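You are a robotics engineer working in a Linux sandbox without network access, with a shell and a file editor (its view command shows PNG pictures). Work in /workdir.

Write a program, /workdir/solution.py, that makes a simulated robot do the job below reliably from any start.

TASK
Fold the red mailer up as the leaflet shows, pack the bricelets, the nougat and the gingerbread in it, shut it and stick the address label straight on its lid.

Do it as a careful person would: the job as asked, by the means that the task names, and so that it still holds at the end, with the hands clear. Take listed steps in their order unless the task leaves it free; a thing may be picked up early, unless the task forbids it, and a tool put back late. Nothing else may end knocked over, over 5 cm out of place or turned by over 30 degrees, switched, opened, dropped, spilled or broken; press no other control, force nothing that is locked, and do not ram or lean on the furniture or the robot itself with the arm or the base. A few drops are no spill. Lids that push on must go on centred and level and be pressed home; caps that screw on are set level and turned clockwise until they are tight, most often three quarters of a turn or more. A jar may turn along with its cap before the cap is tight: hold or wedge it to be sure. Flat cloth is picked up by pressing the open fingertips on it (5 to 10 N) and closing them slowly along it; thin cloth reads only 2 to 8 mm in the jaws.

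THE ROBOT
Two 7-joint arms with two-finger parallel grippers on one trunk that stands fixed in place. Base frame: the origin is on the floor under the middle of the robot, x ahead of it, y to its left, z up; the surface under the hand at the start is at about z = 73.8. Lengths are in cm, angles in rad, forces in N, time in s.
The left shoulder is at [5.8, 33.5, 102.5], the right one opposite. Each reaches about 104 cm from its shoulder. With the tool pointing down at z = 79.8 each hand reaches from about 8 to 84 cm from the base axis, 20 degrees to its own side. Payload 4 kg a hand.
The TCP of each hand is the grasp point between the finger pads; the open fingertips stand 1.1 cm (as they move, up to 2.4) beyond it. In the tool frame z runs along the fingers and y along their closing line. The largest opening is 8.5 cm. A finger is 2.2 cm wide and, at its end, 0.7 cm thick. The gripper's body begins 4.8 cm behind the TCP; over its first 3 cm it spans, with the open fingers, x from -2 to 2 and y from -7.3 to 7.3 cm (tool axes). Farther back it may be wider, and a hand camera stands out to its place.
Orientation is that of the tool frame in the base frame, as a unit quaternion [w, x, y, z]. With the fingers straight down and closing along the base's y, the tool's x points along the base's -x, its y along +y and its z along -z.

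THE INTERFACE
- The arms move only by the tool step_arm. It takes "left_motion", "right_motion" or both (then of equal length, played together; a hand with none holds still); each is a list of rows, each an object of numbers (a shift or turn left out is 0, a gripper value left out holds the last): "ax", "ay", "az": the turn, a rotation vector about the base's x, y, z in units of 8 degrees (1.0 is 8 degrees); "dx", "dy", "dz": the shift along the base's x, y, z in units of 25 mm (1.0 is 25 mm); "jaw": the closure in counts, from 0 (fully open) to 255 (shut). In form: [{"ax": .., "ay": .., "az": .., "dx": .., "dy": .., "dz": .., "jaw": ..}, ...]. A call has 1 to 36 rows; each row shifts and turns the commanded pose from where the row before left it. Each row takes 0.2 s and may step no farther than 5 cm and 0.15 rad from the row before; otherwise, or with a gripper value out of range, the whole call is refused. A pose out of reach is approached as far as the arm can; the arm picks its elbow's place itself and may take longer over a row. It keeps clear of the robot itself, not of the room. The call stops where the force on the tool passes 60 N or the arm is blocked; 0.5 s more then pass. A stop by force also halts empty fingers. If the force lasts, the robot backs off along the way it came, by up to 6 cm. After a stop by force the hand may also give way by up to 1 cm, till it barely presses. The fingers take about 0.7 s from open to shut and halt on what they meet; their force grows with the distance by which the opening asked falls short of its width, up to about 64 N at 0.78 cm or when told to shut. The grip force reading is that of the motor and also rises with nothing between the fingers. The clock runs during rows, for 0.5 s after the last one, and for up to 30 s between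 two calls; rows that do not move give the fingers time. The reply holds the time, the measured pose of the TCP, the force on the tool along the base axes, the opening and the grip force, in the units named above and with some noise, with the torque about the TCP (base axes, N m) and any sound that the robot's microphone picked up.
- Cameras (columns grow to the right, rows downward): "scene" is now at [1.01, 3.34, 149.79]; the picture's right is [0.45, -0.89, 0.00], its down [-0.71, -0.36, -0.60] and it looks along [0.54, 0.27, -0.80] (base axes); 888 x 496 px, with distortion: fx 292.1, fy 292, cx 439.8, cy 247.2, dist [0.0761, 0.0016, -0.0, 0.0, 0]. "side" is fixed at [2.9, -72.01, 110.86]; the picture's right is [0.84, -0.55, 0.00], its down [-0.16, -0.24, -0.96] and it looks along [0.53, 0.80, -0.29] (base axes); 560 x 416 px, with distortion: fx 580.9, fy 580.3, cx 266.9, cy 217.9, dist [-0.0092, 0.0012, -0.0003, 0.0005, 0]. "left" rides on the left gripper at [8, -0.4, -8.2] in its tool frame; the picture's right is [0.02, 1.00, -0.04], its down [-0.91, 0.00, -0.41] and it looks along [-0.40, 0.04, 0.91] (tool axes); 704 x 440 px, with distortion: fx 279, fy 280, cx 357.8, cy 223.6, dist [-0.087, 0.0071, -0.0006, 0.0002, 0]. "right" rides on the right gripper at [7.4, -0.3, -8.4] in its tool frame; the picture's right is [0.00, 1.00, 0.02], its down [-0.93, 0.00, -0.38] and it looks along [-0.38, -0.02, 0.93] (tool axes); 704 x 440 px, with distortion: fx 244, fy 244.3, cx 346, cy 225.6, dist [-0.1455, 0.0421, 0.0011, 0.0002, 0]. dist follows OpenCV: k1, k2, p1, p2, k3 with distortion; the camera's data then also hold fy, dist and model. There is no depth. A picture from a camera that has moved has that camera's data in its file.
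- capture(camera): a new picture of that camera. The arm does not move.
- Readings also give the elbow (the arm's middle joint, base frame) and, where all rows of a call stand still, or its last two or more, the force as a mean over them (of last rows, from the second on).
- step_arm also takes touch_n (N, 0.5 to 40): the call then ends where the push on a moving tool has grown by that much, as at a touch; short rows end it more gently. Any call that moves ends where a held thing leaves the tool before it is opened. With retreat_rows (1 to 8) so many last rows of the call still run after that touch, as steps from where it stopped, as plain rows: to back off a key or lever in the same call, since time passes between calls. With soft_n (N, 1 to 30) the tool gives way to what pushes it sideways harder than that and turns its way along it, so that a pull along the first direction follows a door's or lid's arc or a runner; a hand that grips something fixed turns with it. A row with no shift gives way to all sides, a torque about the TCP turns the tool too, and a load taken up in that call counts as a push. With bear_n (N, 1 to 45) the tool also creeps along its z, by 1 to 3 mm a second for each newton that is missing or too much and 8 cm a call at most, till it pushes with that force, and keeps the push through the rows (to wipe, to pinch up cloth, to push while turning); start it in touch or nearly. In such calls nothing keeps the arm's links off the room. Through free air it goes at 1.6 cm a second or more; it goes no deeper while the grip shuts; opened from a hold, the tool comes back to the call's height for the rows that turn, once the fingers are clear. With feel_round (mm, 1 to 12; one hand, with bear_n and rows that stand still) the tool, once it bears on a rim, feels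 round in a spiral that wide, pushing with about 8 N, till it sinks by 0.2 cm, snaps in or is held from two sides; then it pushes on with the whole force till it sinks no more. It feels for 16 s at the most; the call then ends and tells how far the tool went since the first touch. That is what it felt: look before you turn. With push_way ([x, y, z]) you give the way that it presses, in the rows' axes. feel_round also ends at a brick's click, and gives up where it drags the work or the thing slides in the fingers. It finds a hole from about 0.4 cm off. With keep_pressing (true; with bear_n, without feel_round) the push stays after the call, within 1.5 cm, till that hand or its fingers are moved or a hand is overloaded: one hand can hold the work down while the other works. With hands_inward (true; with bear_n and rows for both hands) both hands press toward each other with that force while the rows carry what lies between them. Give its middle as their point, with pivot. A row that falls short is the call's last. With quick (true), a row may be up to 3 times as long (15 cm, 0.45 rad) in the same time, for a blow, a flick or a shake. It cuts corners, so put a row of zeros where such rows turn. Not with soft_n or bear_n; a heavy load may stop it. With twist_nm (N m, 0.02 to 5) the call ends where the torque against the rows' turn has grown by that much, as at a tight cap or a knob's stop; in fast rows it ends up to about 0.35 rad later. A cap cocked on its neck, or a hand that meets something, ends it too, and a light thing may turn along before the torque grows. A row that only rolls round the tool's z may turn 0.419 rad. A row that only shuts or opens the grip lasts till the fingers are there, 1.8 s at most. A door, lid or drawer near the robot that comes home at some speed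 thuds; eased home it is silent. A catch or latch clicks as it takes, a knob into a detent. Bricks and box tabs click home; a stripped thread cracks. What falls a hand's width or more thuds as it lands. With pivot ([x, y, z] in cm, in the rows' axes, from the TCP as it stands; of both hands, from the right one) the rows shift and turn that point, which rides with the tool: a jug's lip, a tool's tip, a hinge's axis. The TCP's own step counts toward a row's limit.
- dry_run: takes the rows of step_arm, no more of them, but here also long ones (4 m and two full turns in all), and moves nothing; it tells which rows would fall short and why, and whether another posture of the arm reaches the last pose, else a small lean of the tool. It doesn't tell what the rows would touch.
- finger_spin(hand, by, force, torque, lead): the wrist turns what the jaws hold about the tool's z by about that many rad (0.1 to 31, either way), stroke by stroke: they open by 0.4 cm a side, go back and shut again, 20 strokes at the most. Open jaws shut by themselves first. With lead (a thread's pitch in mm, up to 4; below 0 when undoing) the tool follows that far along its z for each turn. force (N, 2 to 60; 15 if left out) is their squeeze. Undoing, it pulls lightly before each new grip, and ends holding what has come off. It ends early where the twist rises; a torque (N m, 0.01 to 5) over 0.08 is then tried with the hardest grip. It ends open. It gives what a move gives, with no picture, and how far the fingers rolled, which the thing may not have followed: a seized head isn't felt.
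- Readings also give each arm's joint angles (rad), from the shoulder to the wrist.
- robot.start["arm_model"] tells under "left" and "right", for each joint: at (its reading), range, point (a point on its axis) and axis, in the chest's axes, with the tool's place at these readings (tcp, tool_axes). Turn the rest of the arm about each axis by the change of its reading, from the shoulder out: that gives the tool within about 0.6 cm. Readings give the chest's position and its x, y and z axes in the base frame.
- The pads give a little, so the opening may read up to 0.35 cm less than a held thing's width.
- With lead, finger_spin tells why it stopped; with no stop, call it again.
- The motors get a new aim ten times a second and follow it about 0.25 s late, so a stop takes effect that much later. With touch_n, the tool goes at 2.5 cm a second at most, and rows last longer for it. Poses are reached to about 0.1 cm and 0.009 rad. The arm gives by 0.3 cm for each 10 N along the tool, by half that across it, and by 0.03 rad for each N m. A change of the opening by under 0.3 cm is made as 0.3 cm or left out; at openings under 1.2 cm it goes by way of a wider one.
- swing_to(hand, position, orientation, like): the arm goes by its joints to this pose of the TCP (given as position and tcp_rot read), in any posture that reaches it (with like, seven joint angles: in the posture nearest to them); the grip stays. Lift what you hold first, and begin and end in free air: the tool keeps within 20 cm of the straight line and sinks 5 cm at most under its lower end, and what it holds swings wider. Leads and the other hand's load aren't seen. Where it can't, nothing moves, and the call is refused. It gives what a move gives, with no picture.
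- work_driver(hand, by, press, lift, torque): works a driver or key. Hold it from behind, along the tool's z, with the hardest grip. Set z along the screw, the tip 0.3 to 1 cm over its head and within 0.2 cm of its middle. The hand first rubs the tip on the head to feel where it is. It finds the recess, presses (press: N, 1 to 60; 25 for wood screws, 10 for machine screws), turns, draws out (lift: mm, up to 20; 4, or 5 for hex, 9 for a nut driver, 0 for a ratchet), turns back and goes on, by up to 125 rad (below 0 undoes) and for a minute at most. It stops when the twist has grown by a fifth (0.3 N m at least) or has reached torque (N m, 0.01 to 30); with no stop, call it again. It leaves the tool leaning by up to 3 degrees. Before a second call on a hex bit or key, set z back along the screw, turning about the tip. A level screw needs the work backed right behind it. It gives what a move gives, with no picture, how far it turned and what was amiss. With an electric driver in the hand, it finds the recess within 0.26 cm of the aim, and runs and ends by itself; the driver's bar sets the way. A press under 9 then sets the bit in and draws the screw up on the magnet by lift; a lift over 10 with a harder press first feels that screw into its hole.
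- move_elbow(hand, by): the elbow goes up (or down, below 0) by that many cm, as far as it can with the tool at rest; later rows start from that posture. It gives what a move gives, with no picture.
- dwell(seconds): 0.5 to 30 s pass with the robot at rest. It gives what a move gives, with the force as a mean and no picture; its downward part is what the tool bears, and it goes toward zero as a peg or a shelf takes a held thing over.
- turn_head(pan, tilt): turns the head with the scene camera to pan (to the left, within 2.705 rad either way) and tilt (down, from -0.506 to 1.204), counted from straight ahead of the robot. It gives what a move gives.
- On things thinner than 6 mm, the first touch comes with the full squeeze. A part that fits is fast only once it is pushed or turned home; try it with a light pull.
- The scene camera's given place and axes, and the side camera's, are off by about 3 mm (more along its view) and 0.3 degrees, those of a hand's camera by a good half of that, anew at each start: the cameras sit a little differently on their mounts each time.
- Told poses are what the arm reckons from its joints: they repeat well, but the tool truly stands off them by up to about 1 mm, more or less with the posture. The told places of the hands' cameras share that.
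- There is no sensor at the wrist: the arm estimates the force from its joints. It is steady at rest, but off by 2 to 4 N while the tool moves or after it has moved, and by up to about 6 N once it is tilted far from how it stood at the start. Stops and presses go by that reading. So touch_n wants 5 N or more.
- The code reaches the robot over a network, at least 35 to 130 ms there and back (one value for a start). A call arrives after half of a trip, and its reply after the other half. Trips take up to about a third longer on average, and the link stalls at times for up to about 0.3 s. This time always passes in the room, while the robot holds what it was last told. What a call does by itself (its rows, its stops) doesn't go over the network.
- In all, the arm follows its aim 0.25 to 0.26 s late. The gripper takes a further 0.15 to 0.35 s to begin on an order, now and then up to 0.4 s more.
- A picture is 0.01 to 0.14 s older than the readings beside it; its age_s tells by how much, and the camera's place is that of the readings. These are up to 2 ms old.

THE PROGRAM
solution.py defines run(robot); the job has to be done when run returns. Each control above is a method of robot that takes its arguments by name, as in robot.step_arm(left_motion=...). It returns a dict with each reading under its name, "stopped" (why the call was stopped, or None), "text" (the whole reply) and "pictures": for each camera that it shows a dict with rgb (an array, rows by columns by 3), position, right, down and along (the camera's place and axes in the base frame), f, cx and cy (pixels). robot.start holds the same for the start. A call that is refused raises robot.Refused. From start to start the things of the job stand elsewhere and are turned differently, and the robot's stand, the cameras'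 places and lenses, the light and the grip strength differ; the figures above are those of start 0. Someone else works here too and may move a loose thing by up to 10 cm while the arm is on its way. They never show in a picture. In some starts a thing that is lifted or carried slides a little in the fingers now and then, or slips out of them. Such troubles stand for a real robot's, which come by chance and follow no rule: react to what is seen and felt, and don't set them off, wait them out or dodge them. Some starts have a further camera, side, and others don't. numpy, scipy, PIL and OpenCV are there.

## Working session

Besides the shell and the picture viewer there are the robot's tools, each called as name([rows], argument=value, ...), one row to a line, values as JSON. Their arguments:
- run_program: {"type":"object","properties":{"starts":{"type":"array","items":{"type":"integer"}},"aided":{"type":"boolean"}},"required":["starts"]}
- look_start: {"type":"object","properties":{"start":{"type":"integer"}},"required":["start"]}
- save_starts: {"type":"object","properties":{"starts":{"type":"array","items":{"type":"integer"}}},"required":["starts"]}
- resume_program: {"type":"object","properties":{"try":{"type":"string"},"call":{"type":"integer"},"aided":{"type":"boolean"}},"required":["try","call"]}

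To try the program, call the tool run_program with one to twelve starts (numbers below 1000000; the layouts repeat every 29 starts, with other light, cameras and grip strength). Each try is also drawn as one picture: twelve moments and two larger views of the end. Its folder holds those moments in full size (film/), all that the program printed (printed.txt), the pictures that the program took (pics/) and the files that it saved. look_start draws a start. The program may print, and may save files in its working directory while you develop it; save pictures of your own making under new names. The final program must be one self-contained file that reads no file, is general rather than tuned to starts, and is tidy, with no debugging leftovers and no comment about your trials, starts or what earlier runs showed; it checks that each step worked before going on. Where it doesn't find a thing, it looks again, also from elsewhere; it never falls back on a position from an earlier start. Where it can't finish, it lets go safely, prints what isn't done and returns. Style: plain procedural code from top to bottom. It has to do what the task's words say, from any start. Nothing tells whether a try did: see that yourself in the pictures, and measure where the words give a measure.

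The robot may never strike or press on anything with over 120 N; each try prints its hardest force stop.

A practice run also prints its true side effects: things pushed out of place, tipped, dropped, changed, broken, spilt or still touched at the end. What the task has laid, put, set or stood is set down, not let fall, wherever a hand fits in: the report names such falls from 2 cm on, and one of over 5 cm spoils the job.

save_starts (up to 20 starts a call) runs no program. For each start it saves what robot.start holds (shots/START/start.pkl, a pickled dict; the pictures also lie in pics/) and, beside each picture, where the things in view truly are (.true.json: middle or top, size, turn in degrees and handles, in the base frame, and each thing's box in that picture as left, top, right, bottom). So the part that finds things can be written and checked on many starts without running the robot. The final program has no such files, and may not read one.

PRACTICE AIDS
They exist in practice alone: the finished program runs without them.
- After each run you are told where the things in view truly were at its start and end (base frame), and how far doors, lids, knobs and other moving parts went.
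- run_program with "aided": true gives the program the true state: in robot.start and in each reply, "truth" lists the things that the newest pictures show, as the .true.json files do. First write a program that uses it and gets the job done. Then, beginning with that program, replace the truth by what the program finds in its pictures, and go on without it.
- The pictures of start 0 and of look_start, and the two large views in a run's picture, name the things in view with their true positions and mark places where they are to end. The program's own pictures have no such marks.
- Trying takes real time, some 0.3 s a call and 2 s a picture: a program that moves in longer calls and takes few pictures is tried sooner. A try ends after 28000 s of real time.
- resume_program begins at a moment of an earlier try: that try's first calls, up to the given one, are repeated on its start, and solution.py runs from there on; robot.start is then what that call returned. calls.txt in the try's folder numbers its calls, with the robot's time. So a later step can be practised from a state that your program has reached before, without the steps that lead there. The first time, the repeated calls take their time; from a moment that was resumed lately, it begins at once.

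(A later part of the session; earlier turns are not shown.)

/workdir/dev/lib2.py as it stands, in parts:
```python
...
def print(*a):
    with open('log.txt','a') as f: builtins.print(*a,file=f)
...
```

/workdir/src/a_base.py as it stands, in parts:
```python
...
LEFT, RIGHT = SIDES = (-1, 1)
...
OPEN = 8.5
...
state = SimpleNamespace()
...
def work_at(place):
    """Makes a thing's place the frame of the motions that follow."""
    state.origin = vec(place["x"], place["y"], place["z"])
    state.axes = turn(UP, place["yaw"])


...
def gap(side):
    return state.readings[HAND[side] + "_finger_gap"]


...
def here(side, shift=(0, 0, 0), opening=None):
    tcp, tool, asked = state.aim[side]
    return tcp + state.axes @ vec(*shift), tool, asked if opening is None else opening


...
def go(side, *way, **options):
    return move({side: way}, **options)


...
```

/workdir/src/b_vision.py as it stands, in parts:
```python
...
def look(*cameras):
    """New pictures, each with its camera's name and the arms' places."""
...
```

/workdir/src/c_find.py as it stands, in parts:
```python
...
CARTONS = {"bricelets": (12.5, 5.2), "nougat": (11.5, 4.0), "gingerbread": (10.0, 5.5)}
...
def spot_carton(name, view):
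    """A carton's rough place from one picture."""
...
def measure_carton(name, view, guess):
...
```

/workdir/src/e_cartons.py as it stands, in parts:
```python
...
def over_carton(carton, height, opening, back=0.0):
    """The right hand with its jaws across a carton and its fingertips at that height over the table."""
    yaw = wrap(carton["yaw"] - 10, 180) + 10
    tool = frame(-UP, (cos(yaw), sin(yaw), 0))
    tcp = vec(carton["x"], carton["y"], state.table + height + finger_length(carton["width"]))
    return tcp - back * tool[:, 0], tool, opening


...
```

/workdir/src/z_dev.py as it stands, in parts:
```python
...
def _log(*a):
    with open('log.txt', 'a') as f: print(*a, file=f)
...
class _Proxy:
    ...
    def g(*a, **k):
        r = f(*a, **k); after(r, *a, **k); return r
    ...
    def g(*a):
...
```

```bash
cd /workdir && W=125 dev/lg 043 1 9 | sed -n '1,75p'
```

```text
STEP 9 pack ('gingerbread',) call 297 t 550.5  
#298 pick:787 R(20.9 12.9 12.0) g8.53/0.0 F(1 -2 -2) | (0.1 0.4 0.2) 0 bw=88 fw=84 rbe=90 rfe=90 riw=97 row=90 rwt=82
=gingerbread x=73.62 y=-27.34 z=75.60 length=9.5 width=4.84 yaw=1.0 fit=1.00 | err (-0.1 -0.0 0.7) 0.0 [9.5, 5.2, 1.5] t0
#300 pick:797 R(21.6 19.8 3.3) g6.43/0.2 F(-1 -2 0) | (0.1 0.4 0.2) 0 bw=88 rbe=90 rfe=90 riw=97 row=90 rwt=82
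=gingerbread x=73.90 y=-27.35 z=75.60 length=9.6 width=4.70 yaw=1.0 fit=1.00 | err (0.2 -0.0 0.7) -0.0 [9.5, 5.2, 1.5] t0
#302 pick:800 R(21.5 19.8 0.8) g6.43/0.0 F(0 -1 1) | (0.1 0.4 0.2) 0 bw=88 rbe=90 rfe=90 riw=97 row=90 rwt=82
#303 pick:801 R(21.6 19.8 0.6) g5.45/0.1 F(0 -1 1) | (0.1 0.4 0.2) 0 bw=88 rbe=90 rfe=90 riw=97 row=90 rwt=82
#304 squeeze:776 R(21.6 19.8 0.5) g5.12/0.1 F(0 -1 1) | (0.1 0.4 0.2) 0 bw=88 rbe=90 rfe=90 riw=97 row=90 rwt=82
#305 squeeze:777 R(21.6 19.8 0.4) g4.72/0.0 F(0 -1 0) | (0.1 0.4 0.2) 0 bw=88 rbe=90 rfe=90 riw=97 row=90 rwt=82
#306 squeeze:776 R(21.5 19.8 0.5) g5.04/0.0 F(0 -1 0) | (0.1 0.4 0.2) 0 bw=88 rbe=90 rfe=90 riw=97 row=90 rwt=82
#307 squeeze:777 R(21.6 19.8 0.4) g4.72/0.1 F(0 -1 0) | (0.1 0.4 0.2) 0 bw=88 rbe=90 rfe=90 riw=97 row=90 rwt=82
#308 squeeze:776 R(21.5 19.8 0.5) g5.04/0.2 F(0 -1 0) | (0.1 0.4 0.2) 0 bw=88 rbe=90 rfe=90 riw=97 row=90 rwt=82
#309 squeeze:777 R(21.6 19.8 0.4) g4.67/1.1 F(0 -1 0) | (0.1 0.4 0.2) 0 bw=88 rbe=90 rfe=90 riw=97 row=90 rwt=82
#310 squeeze:776 R(21.6 19.8 0.5) g4.96/0.1 F(0 -1 0) | (0.1 0.4 0.2) 0 bw=88 rbe=90 rfe=90 riw=97 row=90 rwt=82
#311 squeeze:777 R(21.5 19.8 0.4) g4.64/3.3 F(0 -1 0) | (0.1 0.4 0.2) 0 bw=88 rbe=90 rfe=90 riw=97 row=90 rwt=82
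#312 pick:802 R(21.7 19.9 3.0) g4.56/0.1 F(-1 0 -1) | (0.1 0.4 0.2) 0 bw=88 rbe=90 rfe=90 riw=97 row=90 rwt=82
#313 pick:805 R(21.7 19.9 3.3) g6.48/0.1 F(0 -1 0) | (0.1 0.4 0.2) 0 bw=88 rbe=90 rfe=90 riw=97 row=90 rwt=82
#314 pick:806 R(21.6 19.8 12.2) g6.48/0.1 F(1 -1 -3) | (0.1 0.4 0.2) 0 bw=88 rbe=90 rfe=90 riw=97 row=90 rwt=82
#315 pick:787 R(21.6 13.8 12.1) g8.53/0.0 F(0 -1 -1) | (0.1 0.4 0.2) 0 bw=88 rbe=90 rfe=90 riw=97 row=90 rwt=82
=gingerbread x=73.73 y=-27.43 z=75.60 length=9.5 width=4.83 yaw=0.7 fit=1.00 | err (-0.1 -0.0 0.7) -0.3 [9.5, 5.2, 1.5] t0
#317 pick:797 R(21.6 19.9 3.4) g6.43/0.0 F(0 0 -1) | (0.1 0.4 0.2) 0 bw=88 rbe=90 rfe=90 riw=97 row=90 rwt=82
=gingerbread x=74.02 y=-27.50 z=75.60 length=9.5 width=4.65 yaw=0.7 fit=1.00 | err (0.2 -0.1 0.7) -0.3 [9.5, 5.2, 1.5] t0
#319 pick:800 R(21.6 19.9 0.7) g6.43/0.1 F(-1 1 2) | (0.1 0.4 0.2) 0 bw=88 rbe=90 rfe=90 riw=97 row=90 rwt=82
#320 pick:801 R(21.6 19.9 0.5) g5.45/0.0 F(-1 1 2) | (0.1 0.4 0.2) 0 bw=88 rbe=90 rfe=90 riw=97 row=90 rwt=82
#321 squeeze:776 R(21.6 19.9 0.5) g5.12/0.1 F(-1 1 2) | (0.1 0.4 0.2) 0 bw=88 rbe=90 rfe=90 riw=97 row=90 rwt=82
#322 squeeze:777 R(21.6 19.9 0.4) g4.72/0.0 F(-1 1 2) | (0.1 0.4 0.2) 0 bw=88 rbe=90 rfe=90 riw=97 row=90 rwt=82
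#323 squeeze:776 R(21.6 19.9 0.4) g5.04/0.0 F(-1 1 2) | (0.1 0.4 0.2) 0 bw=88 rbe=90 rfe=90 riw=97 row=90 rwt=82
#324 squeeze:777 R(21.6 19.9 0.4) g4.72/0.1 F(-1 1 2) | (0.1 0.4 0.2) 0 bw=88 rbe=90 rfe=90 riw=97 row=90 rwt=82
#325 squeeze:776 R(21.6 19.9 0.4) g5.04/0.1 F(-1 1 2) | (0.1 0.4 0.2) 0 bw=88 rbe=90 rfe=90 riw=97 row=90 rwt=82
#326 squeeze:777 R(21.6 19.9 0.4) g4.67/1.2 F(-1 1 2) | (0.1 0.4 0.2) 0 bw=88 rbe=90 rfe=90 riw=97 row=90 rwt=82
#327 squeeze:776 R(21.6 19.9 0.4) g4.96/0.0 F(-1 1 2) | (0.1 0.4 0.2) 0 bw=88 rbe=90 rfe=90 riw=97 row=90 rwt=82
#328 squeeze:777 R(21.6 19.9 0.4) g4.67/3.0 F(-1 1 2) | (0.1 0.4 0.2) 0 bw=88 rbe=90 rfe=90 riw=97 row=90 rwt=82
#329 pick:802 R(21.7 20.0 3.0) g4.67/2.9 F(0 -1 -2) | (0.1 0.4 0.2) 0 bw=88 rbe=90 rfe=90 riw=97 row=90 rwt=82
=box x=53.19 y=-6.35 yaw=-88.3 back=89.8 lid=-5.5 tuck=4.1 fit=1.00 | (0.1 0.4 0.2) 0 bw=88 rbe=90 rfe=90 riw=97 row=90 rwt=8
#331 pack:829 R(20.1 -2.1 10.0) g4.67/3.1 F(0 -3 0) | (-0.9 -3.0 0.2) -22 bw=91 fw=84 rbe=90 rfe=90 riw=97 row=90 rwt=82
#332 pack:831 R(-0.2 -0.1 7.4) g4.67/3.5 F(3 -2 5) | (-19.5 -2.1 0.2) -24 bw=91 rbe=90 rfe=90 riw=97 row=90 rwt=82
#333 pack:833 R(-0.5 0.6 7.1) g4.67/3.3 F(0 -1 1) | (-19.5 -2.1 0.2) -24 bw=91 rbe=90 rfe=90 riw=97 row=90 rwt=82
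!STOP stopped in row 1 (right hand): the force on the tool changed by as much as was asked; the commanded 
#334 pack:834 R(-0.5 0.5 7.3) g5.45/0.0 F(-1 -2 1) | (-19.5 -2.1 0.2) -24 bw=91 rbe=90 rfe=90 riw=97 row=90 rwt=82
#335 pack:835 R(0.1 -2.0 12.0) g5.45/0.1 F(1 -2 -1) | (-19.5 -2.1 0.2) -24 bw=91 rbe=90 rfe=90 riw=97 row=90 rwt=82
#336 pack:836 R(26.0 -2.1 11.9) g5.45/0.0 F(-1 -1 -1) | (-19.5 -2.1 0.2) -24 fw=84 lbe=90 lfe=90 liw=95 low=90 lwt=84
STEP 10 fold_wings () call 336 t 601.8  
#337 fold_wings:1192 R(23.6 -3.8 30.9) g8.53/0.0 F(1 0 -1) | (-19.5 -2.1 0.2) -24 fw=84 lbe=90 lfe=90 liw=95 low=90 lwt=84
#338 swing_home:226 R(23.5 -3.9 30.9) g8.53/0.1 F(1 -1 -1) | (-19.5 -2.1 0.2) -24 fw=84 lbe=90 lfe=90 liw=95 low=90 lwt=84
#339 fold_wing:1169 L(-20.1 0.0 25.9) g5.04/0.1 F(1 0 0) R(22.0 2.0 18.0) g0.00/35.8 F(0 -1 -1) | (-19.5 -2.1 0.2) -24 bw=91 
=box x=50.40 y=12.98 yaw=-111.9 back=93.8 lid=-4.6 tuck=2.8 wing1=-0.4 fit=0.93 | (-0.2 0.0 0.2) 0 bw=91 lbe=90 liw=95 low=90
#342 fold_wing:1172 L(-3.4 7.1 22.3) g5.04/0.1 F(0 -1 0) | (-0.2 0.0 0.2) 0 bw=91 lbe=90 liw=95 low=90 lwt=84 rwt=82
#343 fold_wing:1173 L(-3.4 7.1 22.3) g0.20/38.4 F(1 -1 0) | (-0.2 0.0 0.2) 0 bw=87 lbe=90 liw=95 low=90 lwt=84 rwt=82 tf=3
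#344 fold_wing:1174 L(-3.4 7.1 22.3) g0.20/38.3 F(1 -1 0) R(36.3 20.4 18.0) g0.00/36.0 F(1 -2 0) | (-0.2 0.0 0.2) 0 bw=87 lbe
#345 fold_wing:1181 R(4.2 5.0 13.8) g0.00/36.1 F(1 -2 0) | (-0.2 0.0 0.2) 0 bw=86 rbe=90 rfe=90 riw=97 rlw=171 row=90 rwt=82 
#346 fold_wing:1182 L(-3.4 7.1 22.3) g0.20/38.0 F(1 -1 0) R(4.2 5.0 13.8) g0.00/36.5 F(2 -1 0) | (-0.2 0.0 0.2) 0 bw=86 rbe=9
#347 fold_wing:1183 R(20.0 0.0 17.0) g0.00/36.4 F(-1 -1 0) | (-0.2 0.0 0.2) 0 lwt=84 rbe=90 rfe=90 riw=97 rlw=98 row=90 rwt=8
=box x=50.35 y=13.02 yaw=-111.5 back=86.8 lid=-0.6 tuck=2.2 wing1=95.0 fit=0.90 | (-0.2 0.1 0.2) -1 lwt=84 rbe=90 rfe=90 riw=
#350 fold_wings:1195 L(-3.5 7.1 22.2) g4.00/0.0 F(1 0 -1) | (-0.2 0.1 0.2) -1 lwt=84 rbe=90 rfe=90 riw=97 rlw=98 row=90 rwt=8
#351 fold_wings:1196 L(-22.1 1.9 26.0) g0.00/36.6 F(1 -2 -1) | (-0.2 0.1 0.2) -1 rbe=90 rfe=90 riw=97 rlw=98 row=90 rwt=82
#352 fold_wing:1169 L(-22.0 1.9 17.9) g0.00/36.7 F(0 -1 1) R(20.0 -0.0 26.0) g5.00/0.0 F(1 -1 1) | (-0.2 0.1 0.2) -1 lbe=90 l
=box x=50.49 y=13.12 yaw=-112.7 back=84.1 lid=2.7 tuck=2.2 wing-1=8.4 fit=0.88 | (-0.1 -0.0 0.2) 1 lbe=90 lfe=90 liw=95 low=9
#355 fold_wing:1172 R(3.4 7.1 22.3) g5.00/0.1 F(1 0 1) | (-0.1 -0.0 0.2) 1 bw=86 lbe=90 low=90 lwt=84 rlw=98 rwt=82
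#356 fold_wing:1173 R(3.5 7.1 22.2) g0.20/38.6 F(1 0 0) | (-0.1 -0.0 0.2) 1 bw=86 lbe=90 low=90 lwt=84 rlw=98 rwt=82 tf=3
#357 fold_wing:1174 L(-21.8 1.4 17.9) g0.00/35.9 F(0 -1 1) R(3.5 7.1 22.2) g0.20/38.6 F(1 0 0) | (-0.1 -0.0 0.2) 1 bw=86 lbe=
#358 fold_wing:1181 L(-4.1 4.9 13.9) g0.00/36.1 F(2 -2 -2) | (-0.1 -0.0 0.2) 0 bw=86 lbe=90 lfe=90 liw=95 llw=170 low=90 lwt=
#359 fold_wing:1182 L(-4.1 4.9 13.9) g0.00/35.7 F(2 -2 -2) R(3.5 7.1 22.2) g0.20/38.5 F(0 0 -1) | (-0.1 -0.0 0.2) 0 bw=86 lbe
#360 fold_wing:1183 L(-19.9 0.1 17.0) g0.00/36.2 F(1 0 1) | (-0.1 0.1 0.2) 0 lfe=90 liw=95 llw=98 low=90 lwt=84 rlw=98 rwt=82
=box x=50.50 y=13.13 yaw=-113.5 back=83.0 lid=4.1 tuck=4.0 wing-1=96.0 fit=0.90 | (-0.1 0.1 0.2) 1 lfe=90 liw=95 llw=98 low=9
STEP 11 fold_tuck () call 362 t 657.3  
#363 fold_tuck:1209 L(-9.2 -3.6 5.3) g3.00/0.0 F(0 -1 1) | (-0.1 0.1 0.2) 1 fw=84 lbe=90 lfe=90 liw=95 llw=98 low=90 lwt=84 r
#364 fold_tuck:1210 L(-9.1 -3.6 5.3) g0.68/45.0 F(-1 -1 1) | (-0.1 -0.0 0.3) 1 fw=84 lbe=90 lfe=90 liw=96 llw=98 low=90 lwt=8
#365 fold_tuck:1211 R(3.5 7.0 19.1) g0.20/38.4 F(3 0 5) | (-0.0 -0.1 0.2) 1 fw=84 lbe=90 lfe=90 liw=97 llw=98 low=90 lwt=84 l
#366 fold_tuck:1212 L(-9.1 -3.6 5.3) g0.68/44.4 F(-2 -1 1) R(3.5 7.0 19.1) g0.20/38.3 F(2 0 5) | (-0.0 -0.1 0.2) 1 fw=84 lbe=
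#367 fold_tuck:1213 R(3.6 4.6 21.0) g0.20/38.4 F(5 2 3) | (0.0 -0.2 0.2) 0 fw=84 lbe=90 lfe=90 liw=97 llw=98 low=90 lwt=84 li
#368 fold_tuck:1214 R(3.5 4.6 20.9) g4.00/0.1 F(2 1 -1) | (0.1 -0.2 0.3) 0 fw=84 lbe=90 lfe=90 liw=97 llw=98 low=90 lwt=84 rl
#369 fold_tuck:1215 R(5.4 0.5 24.4) g4.00/0.1 F(3 1 0) | (0.1 -0.2 0.2) 0 fw=84 lbe=90 lfe=90 liw=97 llw=98 low=90 lwt=84 rlw
#370 fold_tuck:1216 L(-9.1 -3.6 5.4) g3.04/0.1 F(0 -1 1) | (0.1 -0.2 0.2) 0 fw=84 lbe=90 lfe=90 liw=96 llw=98 low=90 lwt=84 r
#371 fold_tuck:1217 L(-21.9 -3.0 12.0) g3.04/0.1 F(1 -1 0) | (0.1 -0.2 0.2) 0 lbe=90 lfe=90 liw=96 llw=98 low=90 lwt=84 rlw=9
#372 fold_tuck:1218 R(26.0 0.0 28.1) g4.00/0.0 F(1 -1 1) | (0.1 -0.2 0.2) 0 fw=84 lbe=90 lfe=90 liw=96 llw=98 low=90 lwt=84 t
```

```bash
cd /workdir && W=125 dev/lg 043 4 8 | head -40; for s in 3 11; do W=170 dev/lg 043 $s 5 | tail -13; done; W=170 dev/lg 043 10 5 | tail -9
```

```text
STEP 8 pack ('nougat',) call 240 t 469.7  
#241 pick:787 R(44.9 -8.8 12.1) g8.53/0.0 F(2 1 -1) | (0.0 0.4 0.1) 0 lwt=82 rbe=90 rfe=90 riw=96 row=90 rwt=83
=nougat x=43.59 y=-46.99 z=76.15 length=12.0 width=4.18 yaw=95.7 fit=1.00 | err (0.2 0.0 0.8) -0.3 [12.3, 4.3, 1.6] t0
#243 pick:797 R(39.7 -8.6 3.3) g5.83/0.1 F(2 -1 0) | (0.0 0.4 0.1) 0 lwt=82 rbe=90 rfe=90 riw=96 row=90 rwt=83
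=nougat x=43.55 y=-46.77 z=76.15 length=12.0 width=4.11 yaw=95.7 fit=1.00 | err (0.2 0.2 0.8) -0.3 [12.3, 4.3, 1.6] t0
#245 pick:800 R(39.7 -8.7 0.7) g5.83/0.0 F(1 0 -1) | (0.0 0.4 0.1) 0 lwt=82 rbe=90 rfe=90 riw=96 row=90 rwt=83
#246 pick:801 R(39.8 -8.7 0.5) g4.83/0.1 F(2 0 -1) | (0.0 0.4 0.1) 0 lwt=82 rbe=90 rfe=90 riw=96 row=90 rwt=83
#247 squeeze:776 R(39.8 -8.7 0.5) g4.43/0.9 F(1 -1 -2) | (0.0 0.4 0.1) 0 lwt=82 rbe=90 rfe=90 riw=96 row=90 rwt=83
#248 squeeze:777 R(39.8 -8.7 0.4) g4.24/5.5 F(1 -2 -2) | (0.0 0.4 0.1) 0 lwt=82 rbe=90 rfe=90 riw=96 row=90 rwt=83
#249 pick:802 R(39.6 -8.6 3.0) g4.24/5.1 F(1 0 -3) | (0.0 0.4 0.1) 0 lwt=82 rbe=90 rfe=90 riw=96 row=90 rwt=83
=box x=51.82 y=-7.16 yaw=-89.4 back=90.9 lid=-1.9 tuck=1.3 fit=0.95 | (0.0 0.4 0.1) 0 lwt=82 rbe=90 rfe=90 riw=96 row=90 rwt=
#251 pack:829 R(22.1 -2.0 6.8) g4.13/0.1 F(2 0 -1) | (0.0 0.4 0.1) 0 bw=89 fw=90 rbe=90 rfe=90 riw=96 row=90 rwt=83
!STOP stopped in row 7 (right hand): the held thing left the tool; the commanded pose is now the measured 
#252 pack:839 R(22.9 -2.0 30.9) g8.53/0.0 F(1 -1 -2) | (0.0 0.4 0.1) 0 rbe=90 rfe=90 riw=96 row=90 rwt=83
=nougat x=47.00 y=-38.25 z=76.15 length=12.3 width=4.85 yaw=90.4 fit=0.73 | err (0.0 0.3 -0.0) -0.6 [12.3, 4.3, 1.6] t24
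#254 pick:787 R(37.0 -5.2 12.0) g8.53/0.0 F(1 1 -1) | (0.0 0.4 0.1) 0 fw=90 lwt=82 rbe=90 rfe=90 riw=96 row=90 rwt=83
=nougat x=47.12 y=-38.57 z=76.15 length=12.3 width=4.22 yaw=91.1 fit=0.96 | err (0.1 -0.1 -0.0) 0.1 [12.3, 4.3, 1.6] t24
#256 pick:797 R(31.3 -5.1 3.3) g5.83/0.1 F(1 1 -1) | (0.0 0.4 0.1) 0 bw=89 fw=90 rbe=90 rfe=90 riw=96 row=90 rwt=83
=nougat x=47.17 y=-38.64 z=76.15 length=12.4 width=4.22 yaw=90.9 fit=0.88 | err (0.2 -0.1 -0.0) -0.1 [12.3, 4.3, 1.6] t24
#258 pick:800 R(31.4 -4.9 1.6) g5.83/0.2 F(1 -2 2) | (0.0 0.4 0.1) 0 bw=89 fw=90 rbe=90 rfe=90 riw=96 row=90 rwt=83
!STOP stopped in row 1 (right hand): the force on the tool changed by as much as was asked; the commanded 
#259 pick:805 R(31.4 -4.9 1.6) g5.83/0.8 F(2 0 1) | (0.0 0.4 0.1) 0 bw=89 fw=90 rbe=90 rfe=90 riw=96 row=90 rwt=83
#260 pick:806 R(31.4 -5.1 10.6) g5.83/0.1 F(3 -1 -2) | (0.0 0.4 0.1) 0 fw=90 rbe=90 rfe=90 riw=96 row=90 rwt=83
#261 pick:787 R(37.4 -5.1 12.0) g8.53/0.0 F(2 1 -1) | (0.0 0.4 0.1) 0 fw=90 lwt=82 rbe=90 rfe=90 riw=96 row=90 rwt=83
=nougat x=47.12 y=-38.56 z=76.15 length=12.4 width=4.23 yaw=91.1 fit=0.98 | err (0.1 -0.1 -0.0) 0.1 [12.3, 4.3, 1.6] t24
#263 pick:797 R(31.3 -5.2 3.2) g5.89/0.0 F(1 1 1) | (0.0 0.4 0.1) 0 bw=89 fw=90 rbe=90 rfe=90 riw=96 row=90 rwt=83
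=nougat x=47.18 y=-38.69 z=76.15 length=12.5 width=4.23 yaw=90.9 fit=0.89 | err (0.2 -0.2 -0.0) -0.1 [12.3, 4.3, 1.6] t24
#265 pick:800 R(31.3 -4.7 1.6) g5.91/0.0 F(1 -1 0) | (0.0 0.4 0.1) 0 bw=89 fw=90 rbe=90 rfe=90 riw=96 row=90 rwt=83
!STOP stopped in row 1 (right hand): the force on the tool changed by as much as was asked; the commanded 
#266 pick:805 R(31.3 -4.7 1.6) g5.91/0.1 F(2 -1 0) | (0.0 0.4 0.1) 0 bw=89 fw=90 rbe=90 rfe=90 riw=96 row=90 rwt=83
#267 pick:806 R(31.4 -4.6 10.5) g5.89/0.1 F(2 0 0) | (0.0 0.4 0.1) 0 fw=90 rbe=90 rfe=90 riw=96 row=90 rwt=83
#268 pick:787 R(37.4 -4.9 12.1) g8.48/0.1 F(0 0 -1) | (0.0 0.4 0.1) 0 fw=90 lwt=82 rbe=90 rfe=90 riw=96 row=90 rwt=83
=nougat x=47.19 y=-38.61 z=76.15 length=12.3 width=4.24 yaw=91.1 fit=0.98 | err (0.1 -0.1 -0.0) 0.1 [12.3, 4.3, 1.6] t24
#270 pick:797 R(31.3 -5.0 3.2) g5.89/0.0 F(2 1 -1) | (0.0 0.4 0.1) 0 bw=89 fw=90 rbe=90 rfe=90 riw=96 row=90 rwt=83
=nougat x=47.21 y=-38.66 z=76.15 length=12.5 width=4.22 yaw=90.9 fit=0.89 | err (0.1 -0.2 -0.0) -0.1 [12.3, 4.3, 1.6] t24
#272 pick:800 R(31.3 -4.9 1.6) g5.89/0.0 F(1 -1 0) | (0.0 0.4 0.1) 0 bw=89 fw=90 rbe=90 rfe=90 riw=96 row=90 rwt=83
!STOP stopped in row 1 (right hand): the force on the tool changed by as much as was asked; the commanded 
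#273 pick:805 R(31.4 -4.9 1.6) g5.89/0.3 F(1 -1 3) | (0.0 0.4 0.1) 0 bw=89 fw=90 rbe=90 rfe=90 riw=96 row=90 rwt=83
#274 pick:806 R(31.4 -5.0 10.6) g5.89/0.0 F(2 0 -1) | (0.0 0.4 0.1) 0 fw=90 rbe=90 rfe=90 riw=96 row=90 rwt=83
#275 pick:787 R(37.4 -5.0 12.0) g8.48/0.0 F(2 0 -1) | (0.0 0.4 0.1) 0 fw=90 lwt=82 rbe=90 rfe=90 riw=96 row=90 rwt=83
#138 roll_in:1084 L(-7.5 -1.5 6.4) g6.84/0.0 F(1 -1 1) | (-0.0 0.2 0.2) 0 bw=83 fw=90 lbe=90 lfe=90 liw=21 low=90 lwt=66
#139 roll_in:1085 L(-7.5 -1.4 4.5) g4.00/0.0 F(1 0 1) | (-0.1 0.2 0.2) 0 bw=86 fw=90 lbe=90 lfe=90 liw=25 low=90 lwt=103
#140 roll_in:1087 L(-8.7 -1.5 4.3) g1.40/2.5 F(3 0 0) | (-0.0 0.1 0.1) 0 bw=86 fw=90 lbe=90 lfe=90 liw=64 low=90 lwt=101
#141 roll_in:1088 L(-9.0 -1.5 4.4) g1.24/68.3 F(3 -1 -1) | (-0.1 0.1 0.2) 0 bw=86 fw=90 lbe=90 lfe=90 liw=77 low=89 lwt=91
#142 roll_in:1089 L(-9.0 -1.5 4.4) g1.24/67.1 F(3 -1 -1) R(4.8 -5.7 4.5) g0.20/84.7 F(0 1 6) | (-0.1 0.1 0.2) 0 bw=86 fw=90 lbe=90 lfe=90 liw=78 low=89 lwt=91
#143 roll_in:1091 L(-9.2 -1.5 4.3) g3.01/0.6 F(2 0 1) | (-0.1 0.2 0.2) 0 bw=86 fw=90 lbe=89 lfe=90 liw=66 low=89 lwt=91
#144 roll_in:1087 L(-8.8 -1.5 3.5) g1.44/1.9 F(5 0 0) | (-0.0 0.2 0.1) 0 bw=86 fw=90 lbe=90 lfe=90 liw=77 low=89 lwt=92
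#145 roll_in:1088 L(-9.2 -1.5 3.6) g0.88/52.4 F(2 0 0) | (-0.1 0.2 0.2) 0 bw=86 fw=90 lbe=90 lfe=90 liw=102 low=90 lwt=75
#146 roll_in:1089 L(-9.2 -1.5 3.6) g0.85/60.1 F(2 1 0) R(4.8 -5.7 4.5) g0.20/85.2 F(-3 2 6) | (-0.1 0.2 0.2) 0 bw=86 fw=90 lbe=90 lfe=90 liw=102 low=90 lwt=75
#147 roll_in:1091 L(-9.2 -1.5 3.6) g3.01/0.3 F(1 -1 0) | (-0.0 0.2 0.2) 0 bw=86 fw=90 lbe=90 lfe=90 liw=96 low=90 lwt=83
#148 roll_in:1094 L(-22.1 -5.0 14.0) g4.00/0.1 F(1 -1 0) | (-0.0 0.3 0.2) -1 bw=85 fw=90 lfe=90 liw=96 rbe=-9
=box x=52.62 y=5.45 yaw=-89.3 back=84.8 lid=1.2 tuck=-1.9 outer-1=90.1 fit=0.94 | (0.2 0.3 0.2) -1 bw=85 fw=90 lfe=90 liw=96 rbe=-9
<run_path>.Trouble: the side wall's tabs did not lock
#182 roll_in:1084 L(-7.5 -1.5 6.4) g6.84/0.2 F(1 3 0) | (0.4 0.3 0.1) 1 fw=90 lbe=90 lfe=90 liw=13 low=90 lwt=72 rfe=90 riw=96 row=90 rwt=83
#183 roll_in:1085 L(-7.5 -1.5 4.5) g3.96/1.0 F(3 2 1) | (0.4 0.3 0.1) 1 fw=90 lbe=90 lfe=90 liw=28 low=89 lwt=101 rfe=90 riw=96 row=90 rwt=83
#184 roll_in:1087 L(-8.7 -1.5 4.3) g1.44/1.9 F(5 1 0) | (0.3 0.3 0.1) 1 fw=90 lbe=90 lfe=90 liw=64 low=90 lwt=101 rfe=90 riw=96 row=90 rwt=83
#185 roll_in:1088 L(-8.9 -1.5 4.4) g1.36/49.7 F(7 1 0) | (0.1 0.3 0.2) 1 fw=90 lbe=90 lfe=90 liw=68 low=90 lwt=98 rfe=90 riw=96 row=90 rwt=83
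#186 roll_in:1089 L(-8.9 -1.5 4.4) g1.32/49.6 F(7 2 1) R(5.2 -5.6 4.3) g0.20/43.7 F(-5 0 3) | (0.1 0.3 0.2) 1 fw=90 lbe=90 lfe=90 liw=70 low=90 lwt=97 rfe=90 riw=96 row=9
#187 roll_in:1091 L(-9.1 -1.5 4.3) g3.04/0.3 F(1 1 0) | (0.3 0.3 0.1) 1 fw=90 lbe=90 lfe=90 liw=65 low=89 lwt=94 rfe=90 riw=96 row=90 rwt=83
#188 roll_in:1087 L(-8.6 -1.6 3.6) g1.52/4.4 F(5 3 0) | (0.3 0.3 0.1) 1 fw=90 lbe=90 lfe=90 liw=68 low=90 lwt=98 rfe=90 riw=96 row=90 rwt=83
#189 roll_in:1088 L(-8.8 -1.5 3.7) g1.36/32.6 F(7 3 1) | (0.2 0.3 0.2) 1 fw=90 lbe=90 lfe=90 liw=78 low=89 lwt=90 rfe=90 riw=96 row=90 rwt=83
#190 roll_in:1089 L(-8.8 -1.6 3.7) g1.36/31.3 F(7 3 1) R(5.3 -5.5 4.3) g0.20/43.7 F(-4 0 3) | (0.2 0.3 0.2) 1 fw=90 lbe=90 lfe=90 liw=80 low=89 lwt=89 rfe=90 riw=96 row=9
#191 roll_in:1091 L(-9.1 -1.6 3.6) g3.04/0.1 F(2 2 0) | (0.4 0.3 0.1) 1 fw=90 lbe=90 lfe=90 liw=96 low=90 lwt=83 rfe=90 riw=96 row=90 rwt=83
#192 roll_in:1094 L(-21.9 -5.0 14.0) g4.04/0.0 F(1 2 0) | (0.4 0.3 0.1) 1 bw=88 fw=90 lfe=90 rbe=90 rfe=90 riw=96 row=90 rwt=83
=box x=52.11 y=0.95 yaw=-91.3 back=88.4 lid=0.9 tuck=-2.8 outer-1=91.6 fit=0.91 | (0.3 0.3 0.1) 0 bw=88 fw=90 lfe=90 rbe=90 rfe=90 riw=96 row=90 rwt=83
<run_path>.Trouble: the side wall's tabs did not lock
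#118 raise_flap:1057 L(-24.9 -1.4 4.6) g0.00/62.6 F(0 1 1) | (0.4 -0.0 3.2) 0 t12 bw=85 fw=90 rbe=-5 row=2 rwt=6
#119 raise_flap:1058 L(-23.4 -1.5 4.6) g0.00/62.7 F(0 2 0) | (0.4 -0.0 3.2) 0 t12 bw=85 fw=90 rbe=-5 row=2 rwt=6
#120 raise_flap:1060 L(-21.0 -1.5 6.0) g0.00/62.2 F(-1 2 0) R(4.9 -7.1 4.2) g0.20/70.8 F(1 -2 1) | (0.1 0.1 0.1) 0 fw=70 lbe=85 lfe=79 liw=11 low=27 lwt=11
#121 raise_flap:1062 L(-10.1 -1.5 11.6) g0.00/62.5 F(0 1 -2) | (0.1 0.1 0.1) 0 fw=70 lbe=88 lfe=87 liw=6 low=84 lwt=7
#122 raise_flap:1063 R(4.9 -5.6 4.5) g0.20/71.3 F(1 -2 5) | (0.1 0.2 0.1) 0 bw=81 fw=90 lbe=89 lfe=89 liw=5 low=85 lwt=5
!lowfit x=54.38 y=0.43 z=74.38 yaw=-90.9 front=90.0 back=85.9 lid=2.3 tuck=-3.5 front ear-1=82.0 back ear-1=85.0 outer-1=89.9 fit=0.55
!lowfit x=53.98 y=0.32 z=74.38 yaw=-89.8 front=90.0 back=85.9 lid=2.3 tuck=-3.5 front ear-1=82.0 back ear-1=85.0 outer-1=89.7 fit=0.60
!FAIL     build_side(-state.holder, True)
<run_path>.Trouble: the mailer is not seen as it should be
```

```bash
cd /workdir && for r in 041_start0 043_start0 043_start1 043_start4 043_start11; do echo == $r; grep roll_in runs/$r/log.txt | grep -E "g(0|1)\.[0-9]+/" | grep -v ") R(.*g0.[12].*|\|L(.*g0.[12].* R(" | sed -E 's/\| \([^)]*\) -?[0-9]+ t[0-9]+//; s/[lr][bf]e=-?[0-9]+ ?//g' | cut -c1-140; done; W=110 dev/lg 043 1 1 | sed -n '1,/STEP 2/p' | grep -E "squeeze|crack|STOP|^=|set_aside|802" | sed -E 's/R\([^)]*\) //; s/\| \(.*//; s/squeeze:77//; s/F\(.*\)//' | tr '\n' ' ' | sed 's/ =/\n=/g' | cut -c1-500
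```

```text
== 041_start0
#165 roll_in:1072 L(-8.8 -1.5 4.3) g1.37/4.7 F(-1 2 -1)  bw=86 fw=90 liw=66 low=90 lwt=100
#166 roll_in:1073 L(-9.2 -1.5 4.4) g0.65/18.5 F(-1 1 2)  bw=86 fw=89 liw=103 low=90 lwt=77
#208 roll_in:1072 R(8.6 -1.5 4.3) g1.44/1.9 F(-4 0 -0)  fw=90 liw=97 low=90 lwt=82 riw=67 row=90 rwt=99
#209 roll_in:1073 R(9.0 -1.4 4.4) g0.65/64.1 F(-6 0 2)  fw=89 liw=97 low=90 lwt=82 riw=106 row=90 rwt=74
== 043_start0
#159 roll_in:1087 L(-8.7 -1.5 4.3) g1.40/2.8 F(1 0 1)  bw=86 fw=90 liw=66 low=90 lwt=100
#160 roll_in:1088 L(-9.1 -1.5 4.4) g0.68/48.1 F(0 -1 3)  bw=86 fw=90 liw=103 low=90 lwt=78
#204 roll_in:1087 R(8.7 -1.5 4.3) g1.40/1.0 F(-4 0 0)  fw=90 liw=99 low=90 lwt=81 riw=65 row=90 rwt=100
#205 roll_in:1088 R(9.1 -1.4 4.4) g0.65/64.0 F(-3 -0 1)  fw=89 liw=99 low=90 lwt=81 riw=107 row=90 rwt=74
== 043_start1
#198 roll_in:1087 L(-8.8 -1.5 4.3) g1.44/14.6 F(2 -1 3)  bw=86 fw=90 liw=64 low=90 lwt=101
#199 roll_in:1088 L(-8.9 -1.5 4.4) g1.32/33.5 F(5 -1 1)  bw=86 fw=90 liw=74 low=89 lwt=93
#202 roll_in:1087 L(-8.7 -1.5 3.6) g1.48/4.0 F(2 -0 -1)  bw=86 fw=90 liw=74 low=89 lwt=94
#203 roll_in:1088 L(-9.2 -1.5 3.6) g0.68/27.2 F(2 -0 1)  bw=86 fw=89 liw=103 low=90 lwt=77
#247 roll_in:1087 R(8.6 -1.5 4.3) g1.52/4.3 F(-6 -0 -1)  fw=90 liw=95 low=90 lwt=84 riw=66 row=90 rwt=100
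#248 roll_in:1088 R(9.0 -1.5 4.4) g0.72/27.3 F(-5 -1 -1)  fw=91 liw=95 low=90 lwt=84 riw=107 row=90 rwt=73
== 043_start4
#148 roll_in:1087 R(8.7 -1.6 4.3) g1.43/1.1 F(-0 0 -2)  bw=86 fw=90 riw=64 row=90 rwt=101
#149 roll_in:1088 R(8.9 -1.4 4.4) g1.27/57.4 F(-5 -1 -1)  bw=86 fw=90 riw=75 row=89 rwt=93
#152 roll_in:1087 R(8.7 -1.5 3.6) g1.49/2.9 F(0 0 -1)  bw=86 fw=90 riw=74 row=89 rwt=94
#153 roll_in:1088 R(9.2 -1.4 3.6) g0.65/35.0 F(1 1 0)  bw=86 fw=89 riw=103 row=90 rwt=78
#197 roll_in:1087 L(-8.7 -1.5 4.3) g1.43/1.3 F(3 1 0)  fw=90 liw=62 low=90 lwt=102 riw=96 row=90 rwt=83
#198 roll_in:1088 L(-9.0 -1.6 4.4) g1.32/56.3 F(5 0 0)  fw=90 liw=72 low=89 lwt=95 riw=96 row=90 rwt=83
#201 roll_in:1087 L(-8.7 -1.5 3.6) g1.49/5.3 F(2 -1 0)  fw=90 liw=73 low=89 lwt=94 riw=96 row=90 rwt=83
#202 roll_in:1088 L(-9.2 -1.5 3.7) g0.65/42.8 F(4 -0 0)  fw=90 liw=107 low=90 lwt=73 riw=96 row=90 rwt=83
== 043_start11
#135 roll_in:1087 R(8.7 -1.5 4.2) g1.40/1.3 F(-2 -0 0)  bw=88 fw=89 riw=64 row=90 rwt=101
#136 roll_in:1088 R(8.9 -1.6 4.4) g1.36/40.5 F(-5 -1 -0)  bw=88 fw=89 riw=70 row=89 rwt=96
#139 roll_in:1087 R(8.7 -1.5 3.6) g1.56/5.4 F(-3 1 -1)  bw=88 fw=89 riw=67 row=90 rwt=99
#140 roll_in:1088 R(9.3 -1.5 3.8) g0.64/35.8 F(-1 -0 3)  bw=88 fw=89 riw=104 row=90 rwt=76
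#184 roll_in:1087 L(-8.7 -1.5 4.3) g1.44/1.9 F(5 1 -0)  fw=90 liw=64 low=90 lwt=101 riw=96 row=90 rwt=83
#185 roll_in:1088 L(-8.9 -1.5 4.4) g1.36/49.7 F(7 1 0)  fw=90 liw=68 low=90 lwt=98 riw=96 row=90 rwt=83
#188 roll_in:1087 L(-8.6 -1.6 3.6) g1.52/4.4 F(5 3 -0)  fw=90 liw=68 low=90 lwt=98 riw=96 row=90 rwt=83
#189 roll_in:1088 L(-8.8 -1.5 3.7) g1.36/32.6 F(7 3 1)  fw=90 liw=78 low=89 lwt=90 riw=96 row=90 rwt=83
=places x=46.10 y=-6.57 z=74.00 yaw=-85.5 x=53.47 y=-5.99 z=74.00 yaw=-90.0
=bricelets x=46.59 y=-37.86 z=75.60 length=12.4 width=5.15 yaw=49.3 fit=1.00 | err (-0.0 -0.1 0.6) 0.3 [12.5, 
=bricelets x=46.70 y=-37.85 z=75.60 length=12.4 width=5.07 yaw=49.5 fit=1.00 | err (0.1 -0.0 0.6) 0.5 [12.5, 5 #32 6 g5.45/0.0   #33 7 g5.16/1.5   #34 6 g5.48/0.0   #35 7 g5.12/1.6   !STOP stopped in row 1 (right hand): the held thing left the tool; the commanded pose is now the measured  #36 6 g5.36/0.0   #37 7 g5.04/2.8   #38 pick:802 g4.96/0.2   !STOP stopped in row 2 (right hand): the held thing left the tool; the commanded pose is now the measured 
=bricelets x=46.56 y=-37.87 z=75.60 length=12.4 width=5.04 yaw=49.6 fit=1.00 | err (-0.0 -0.1 0.6) -0.4 [12.5,
=bricelets x=46.53 y=-37.80 z=75.60 length=12.4 width=5.00 yaw=49.7 fit=1.00 | err (-0.1 -0.0 0.6) -0.3 [12.5, #47 6 g5.32/0.0   #48 7 g5.04/3.7   #49 pick:802 g5.04/3.9   #50 set_aside:813 g5.04/3.8   #51 set_aside:815 g5.04/3.7   #52 set_aside:816 g6.60/0.0   #53 set_aside:817 g8.40/0.0  
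=bricelets x=52.60 y=-45.01 z=75.60 length=12.4 width=5.06 yaw=50.2 fit=1.00 | err (-0.1 0.4 0.6) 0.2 [12.5, 5
=nougat x=56.60 y=-30.33 z=75.60 length=11.0 width=3.94 yaw=130.5 fit=1.00 | err (-0.1 -0.0 0.7) -0.5 [10.9, 3
=nougat x=56.68 y=-30.44 z=75.60 length=11.1 width=3.85 yaw=130.5 fit=1.00 | err (-0.0 -0.1 0.7) -0.5 [10.9, 3 #61 6 g4.24/0.1   #62 7 g3.84/0.0   #63 6 g4.12/0.0   #64 7 g3.84/0.0   #65 6 g4.12/0.0   #66 7 g3.76/1.0   #67 6 g4.04/0.1   #68 7 g3.72/2.8   #69 pick:802 g3.72/3.0   #70 set_aside:813 g3.72/2.0   #71 set_aside:815 g3.72/2.2   #72 set_aside:816 g5.60/0.1   #73 set_aside:817 g8.32/0.1  
=nougat x=65.07 y=-38.76 z=75.60 length=10.8 width=3.90 yaw=131.2 fit=0.86 | err (-1.0 0.9 0.7) 0.2 [10.9, 3.8
=gingerbread x=70.57 y=-25.80 z=75.60 length=9.5 width=5.30 yaw=0.8 fit=1.00 | err (-0.0 -0.0 0.7) -0.2 [9.5, 
=gingerbread x=70.82 y=-25.83 z=75.60 length=9.5 width=5.15 yaw=0.8 fit=1.00 | err (0.2 -0.0 0.7) -0.2 [9.5, 5 #81 6 g5.60/0.1   #82 7 g5.20/0.0   #83 6 g5.52/0.2   #84 7 g5.20/0.1   #85 6 g5.52/0.1   #86 7 g5.16/1.8   #87 6 g5.48/0.1   #88 7 g5.04/0.1   !TEXT heard: crack #89 6 g5.36/0.0   #90 7 g4.96/0.0   #91 pick:802 g4.96/0.0  
=gingerbread x=70.62 y=-25.84 z=75.60 length=9.5 width=4.85 yaw=1.0 fit=1.00 | err (0.0 -0.0 0.7) 0.0 [9.5, 5.
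=gingerbread x=70.88 y=-25.86 z=75.60 length=9.6 width=4.70 yaw=1.0 fit=1.00 | err (0.3 -0.1 0.7) -0.0 [9.5, 5 #100 6 g5.12/0.0   #101 7 g4.80/0.1   #102 6 g5.12/0.1   #103 7 g4.67/0.1   #104 6 g5.00/0.0   #105 7 g4.67/2.7   #106 pick:802 g4.67/2.4   #107 set_aside:813 g4.67/1.8   #108 set_aside:815 g4.67/2.3   #109 set_aside:816 g6.43/0.1   #110 set_aside:817 g8.53/0.2  
=gingerbread x=72.65 y=-26.79 z=75.60 length=10.4 width=4.93 yaw=1.0 fit=0.93 | err (-1.1 0.5 0.7) -0.0 [9.5,  
```

```bash
cd /workdir && for s in 0 1 3 4 11; do echo "== $s"; grep -E "squeeze:777|crack|^=(bri|nou|gin)|pick:802" runs/043_start$s/log.txt | awk '/^=/{pw=w; w=substr($1,2,3)" "substr($6,7)" true "$(NF-2); new=1; next} /crack/{printf "CRACK "; next} {match($0,/g[0-9.]+\/[0-9.]+/); g=substr($0,RSTART+1,RLENGTH-1); if(new){printf "\n%s: ",pw; new=0}; printf "%s%s ", ($2~/802/?"->":""), g}'; echo; done; sed -n '84,91p' runs/043_start1/calls.txt | tr '\n' ';'
```

```text
== 0

bri 5.13 true 5.2,: 4.97/5.0 ->4.97/4.9 
nou 3.84 true 3.8,: 3.80/0.7 3.73/1.8 3.67/3.3 ->3.67/2.8 
gin 5.23 true 5.2,: 5.20/1.9 5.17/3.3 ->5.17/2.7 
bri 5.01 true 5.2,: 4.97/3.2 ->4.97/3.1 
nou 3.82 true 3.8,: 3.76/1.2 3.73/2.4 ->3.73/2.5 
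gin 5.23 true 5.2,: 5.20/1.9 5.17/3.1 ->5.17/3.1 
== 1

bri 5.15 true 5.2,: 5.16/1.5 5.12/1.6 5.04/2.8 ->4.96/0.2 
bri 5.04 true 5.2,: 5.04/3.7 ->5.04/3.9 
nou 3.94 true 3.8,: 3.84/0.0 3.84/0.0 3.76/1.0 3.72/2.8 ->3.72/3.0 
gin 5.30 true 5.2,: 5.20/0.0 5.20/0.1 5.16/1.8 5.04/0.1 CRACK 4.96/0.0 ->4.96/0.0 
gin 4.85 true 5.2,: 4.80/0.1 4.67/0.1 4.67/2.7 ->4.67/2.4 
bri 5.03 true 5.2,: 5.04/3.7 ->5.04/3.8 
nou 3.92 true 3.8,: 3.88/0.0 3.80/0.3 3.72/1.0 3.72/3.4 ->3.72/2.5 
gin 4.84 true 5.2,: 4.72/0.0 4.72/0.1 4.67/1.1 4.64/3.3 ->4.56/0.1 
gin 4.83 true 5.2,: 4.72/0.0 4.72/0.1 4.67/1.2 4.67/3.0 ->4.67/2.9 
== 3

bri 5.16 true 5.2,: 5.17/2.3 5.17/5.5 ->5.17/5.7 
gin 5.73 true 5.7,: 5.69/3.0 ->5.69/2.4 
== 4

nou 4.16 true 4.3,: 4.24/8.3 ->4.24/8.3 
gin 5.29 true 5.4,: 5.37/5.7 ->5.37/5.5 
bri 5.12 true 5.2,: 5.21/5.2 ->5.05/0.0 
bri 5.11 true 5.2,: 5.16/6.3 ->5.16/6.8 
nou 4.18 true 4.3,: 4.24/5.5 ->4.24/5.1 
== 11

nou 3.80 true 3.9,: 3.84/5.8 ->3.84/5.8 
84 134.8 s step_arm;85 136.1 s step_arm;86 137.2 s step_arm;87 138.5 s step_arm;88 140.7 s step_arm;89 142.0 s step_arm;90 143.3 s step_arm;91 144.4 s step_arm;
```

```bash
cd /workdir && python3 - <<'EOF'
import re
for r in ['042_start0']:
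    T={int(l.split()[0]):float(l.split()[1]) for l in open(f'runs/{r}/calls.txt') if l.split()[0].isdigit()}
    out=[]
    for l in open(f'runs/{r}/log.txt'):
        m=re.match(r'#(\d+) make_room:\d+ R\([^)]*\) g(\S+)',l)
        if m: n=int(m[1]); out.append(f"{m[2]}({T[n]-T[n-1]:.1f})")
        if 'left the tool' in l: out.append('LEFT')
    s=' '.join(out); i=s.find('5.20/2.7'); j=s.find('3.80/0.8')
    print(s[:260]); print(s[i-30:i+1000]); print(s[j-30:j+420])
EOF
```

```text
8.51/0.0(7.4) 6.80/0.0(1.5) 6.80/0.1(0.9) 4.52/29.7(1.2) 6.32/0.0(1.2) 5.04/0.1(1.4) 6.32/0.0(1.3) 5.04/0.1(1.2) 6.32/0.1(1.4) 5.04/0.0(1.3) 6.32/0.1(1.3) 5.04/0.1(1.2) 6.32/0.0(1.3) 5.04/0.1(1.2) 6.32/0.0(1.3) 4.91/0.1(1.2) 6.32/0.0(1.4) 4.91/0.1(1.3) 6.32/0.
) 6.84/0.1(0.8) 5.44/0.1(2.0) 5.20/2.7(1.3) 6.48/0.0(1.3) 5.47/0.1(1.2) 5.11/5.3(1.4) 6.44/0.0(1.6) 5.44/0.0(1.2) 5.17/1.4(1.3) 6.44/0.0(1.7) 5.44/0.0(1.2) 5.20/0.9(1.3) 6.48/0.1(1.3) 5.47/0.0(1.2) 5.20/1.0(1.4) 6.48/0.1(1.2) 5.47/0.1(1.0) 5.20/0.6(1.3) 6.41/0.1(1.0) 5.40/0.0(1.2) 5.00/5.9(1.4) 6.48/0.1(1.2) 5.36/0.0(1.3) 5.11/1.2(1.3) 6.48/0.1(1.3) 5.40/0.1(1.4) 5.11/0.9(1.4) 6.41/0.1(1.2) 5.40/0.1(1.2) 5.11/0.1(1.4) 6.41/0.1(1.4) 5.40/0.1(1.3) 5.11/0.8(1.3) 6.44/0.1(1.3) 5.44/0.1(1.2) 5.08/2.2(1.3) 6.44/0.0(1.3) 5.36/0.0(1.2) 5.04/3.6(1.4) 6.41/0.1(1.4) 5.33/0.1(1.2) 4.91/6.7(1.4) 6.48/0.1(1.4) 5.27/0.0(1.2) 5.00/1.5(1.4) 6.41/0.0(1.2) 5.33/0.1(1.3) 5.04/0.5(1.3) 6.41/0.0(1.3) 5.33/0.0(1.2) 5.04/1.2(1.4) 6.44/0.2(1.2) 5.33/0.1(1.2) 5.04/0.4(1.4) 6.44/0.1(1.4) 5.24/0.0(1.3) 5.00/2.5(1.3) 6.48/0.1(1.3) 5.27/0.0(1.0) 5.00/0.8(1.4) 6.41/0.1(1.0) 5.27/0.0(1.3) 4.97/2.7(1.3) 6.44/0.1(1.4) 5.24/0.1(1.2) 4.84/6.8(1.4) 6.41/0.0(1.3) 5.33/0.2(1.2) 4.91/1.3(1.3) 6.44/0.0(1.3) 5.24/0.0(1.2) 4.97/0.5(1.4) 6.44/0.1(1.2) 5.17/0
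) 5.47/0.1(2.1) 5.47/0.2(1.0) 3.80/0.8(2.0) 5.08/0.0(1.2) 3.80/0.4(1.4) 5.08/0.1(1.3) 3.76/0.8(1.2) 5.04/0.1(1.3) 3.80/0.7(1.2) 5.11/0.1(1.4) 3.76/0.6(1.7) 5.04/0.0(1.2) 3.76/0.2(1.4) 5.08/0.1(1.2) 3.73/1.6(1.4) 5.11/0.0(1.2) 3.73/1.1(1.7) 5.04/0.0(1.2) 3.76/1.0(1.5) 5.04/0.1(1.2) 3.73/2.4(1.6) 5.08/0.2(1.2) 3.11/24.3(1.5) 5.00/0.1(1.0) 3.73/0.0(1.5) 5.11/0.2(1.0) 3.60/0.1(1.6) 5.08/0.0(1.3) 3.60/0.1(1.2) 5.00/0.1(1.2) 3.60/0.1(1.5) 5.00/0.0(1.2)
```

```bash
cd /workdir && cat > src/x_exp.py <<'EOF'
def make_room():
    work_at(state.box)
    for name in CARTONS:
        for _ in range(4):
            go(RIGHT, over_carton(state.cartons[name], 11, OPEN, 6))
            seen = state.cartons[name] = spot_carton(name, look(RIGHT)[0])
            W = seen["width"]
            go(RIGHT, over_carton(seen, 3, W + 1.6))
            again = measure_carton(name, look(RIGHT)[0], seen)
            if again["fit"] > 0.4 and np.hypot(again["x"] - seen["x"], again["y"] - seen["y"]) < 0.7:
                break
        go(RIGHT, over_carton(seen, 0.4, W + 1.6))
        go(RIGHT, here(RIGHT, opening=W + 0.6))
        T = W - 0.08
        for k in range(100):
            style = "ABMS"[k % 4]
            if style == "A":
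                go(RIGHT, here(RIGHT, opening=T + 1.2)); t = state.readings['t']; g0 = gap(RIGHT)
                go(RIGHT, here(RIGHT, opening=T))
            elif style == "B":
                go(RIGHT, here(RIGHT, opening=T + 0.36)); t = state.readings['t']; g0 = gap(RIGHT)
                go(RIGHT, here(RIGHT, opening=T))
            elif style == "M":
                go(RIGHT, here(RIGHT, (0, 0, 0.1), opening=T + 0.62)); t = state.readings['t']; g0 = gap(RIGHT)
                go(RIGHT, over_carton(seen, 0.45, T), over_carton(seen, 0.4, T))
            else:
                go(RIGHT, here(RIGHT, opening=T + 0.7))
                go(RIGHT, here(RIGHT, opening=T + 0.27)); t = state.readings['t']; g0 = gap(RIGHT)
                go(RIGHT, here(RIGHT, opening=T + 0.1))
            F = state.readings['right_grip_force']
            _log('EXP', name, style, f"{T:.2f} {g0:.2f} {gap(RIGHT):.2f} {F:.1f} {state.readings['t'] - t:.1f}", 'CRACK' if 'crack' in state.readings['text'] else '')
            T -= 0.12 if F < 0.3 else 0.035 if F < 3 else -0.02 if 7 < F < 15 else 0
            if T < 1.8: break
        go(RIGHT, here(RIGHT, opening=W + 1.2))
        go(RIGHT, here(RIGHT, (0, 0, 9)))
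EOF
dev/mk 1
```

```text
(no output)
```

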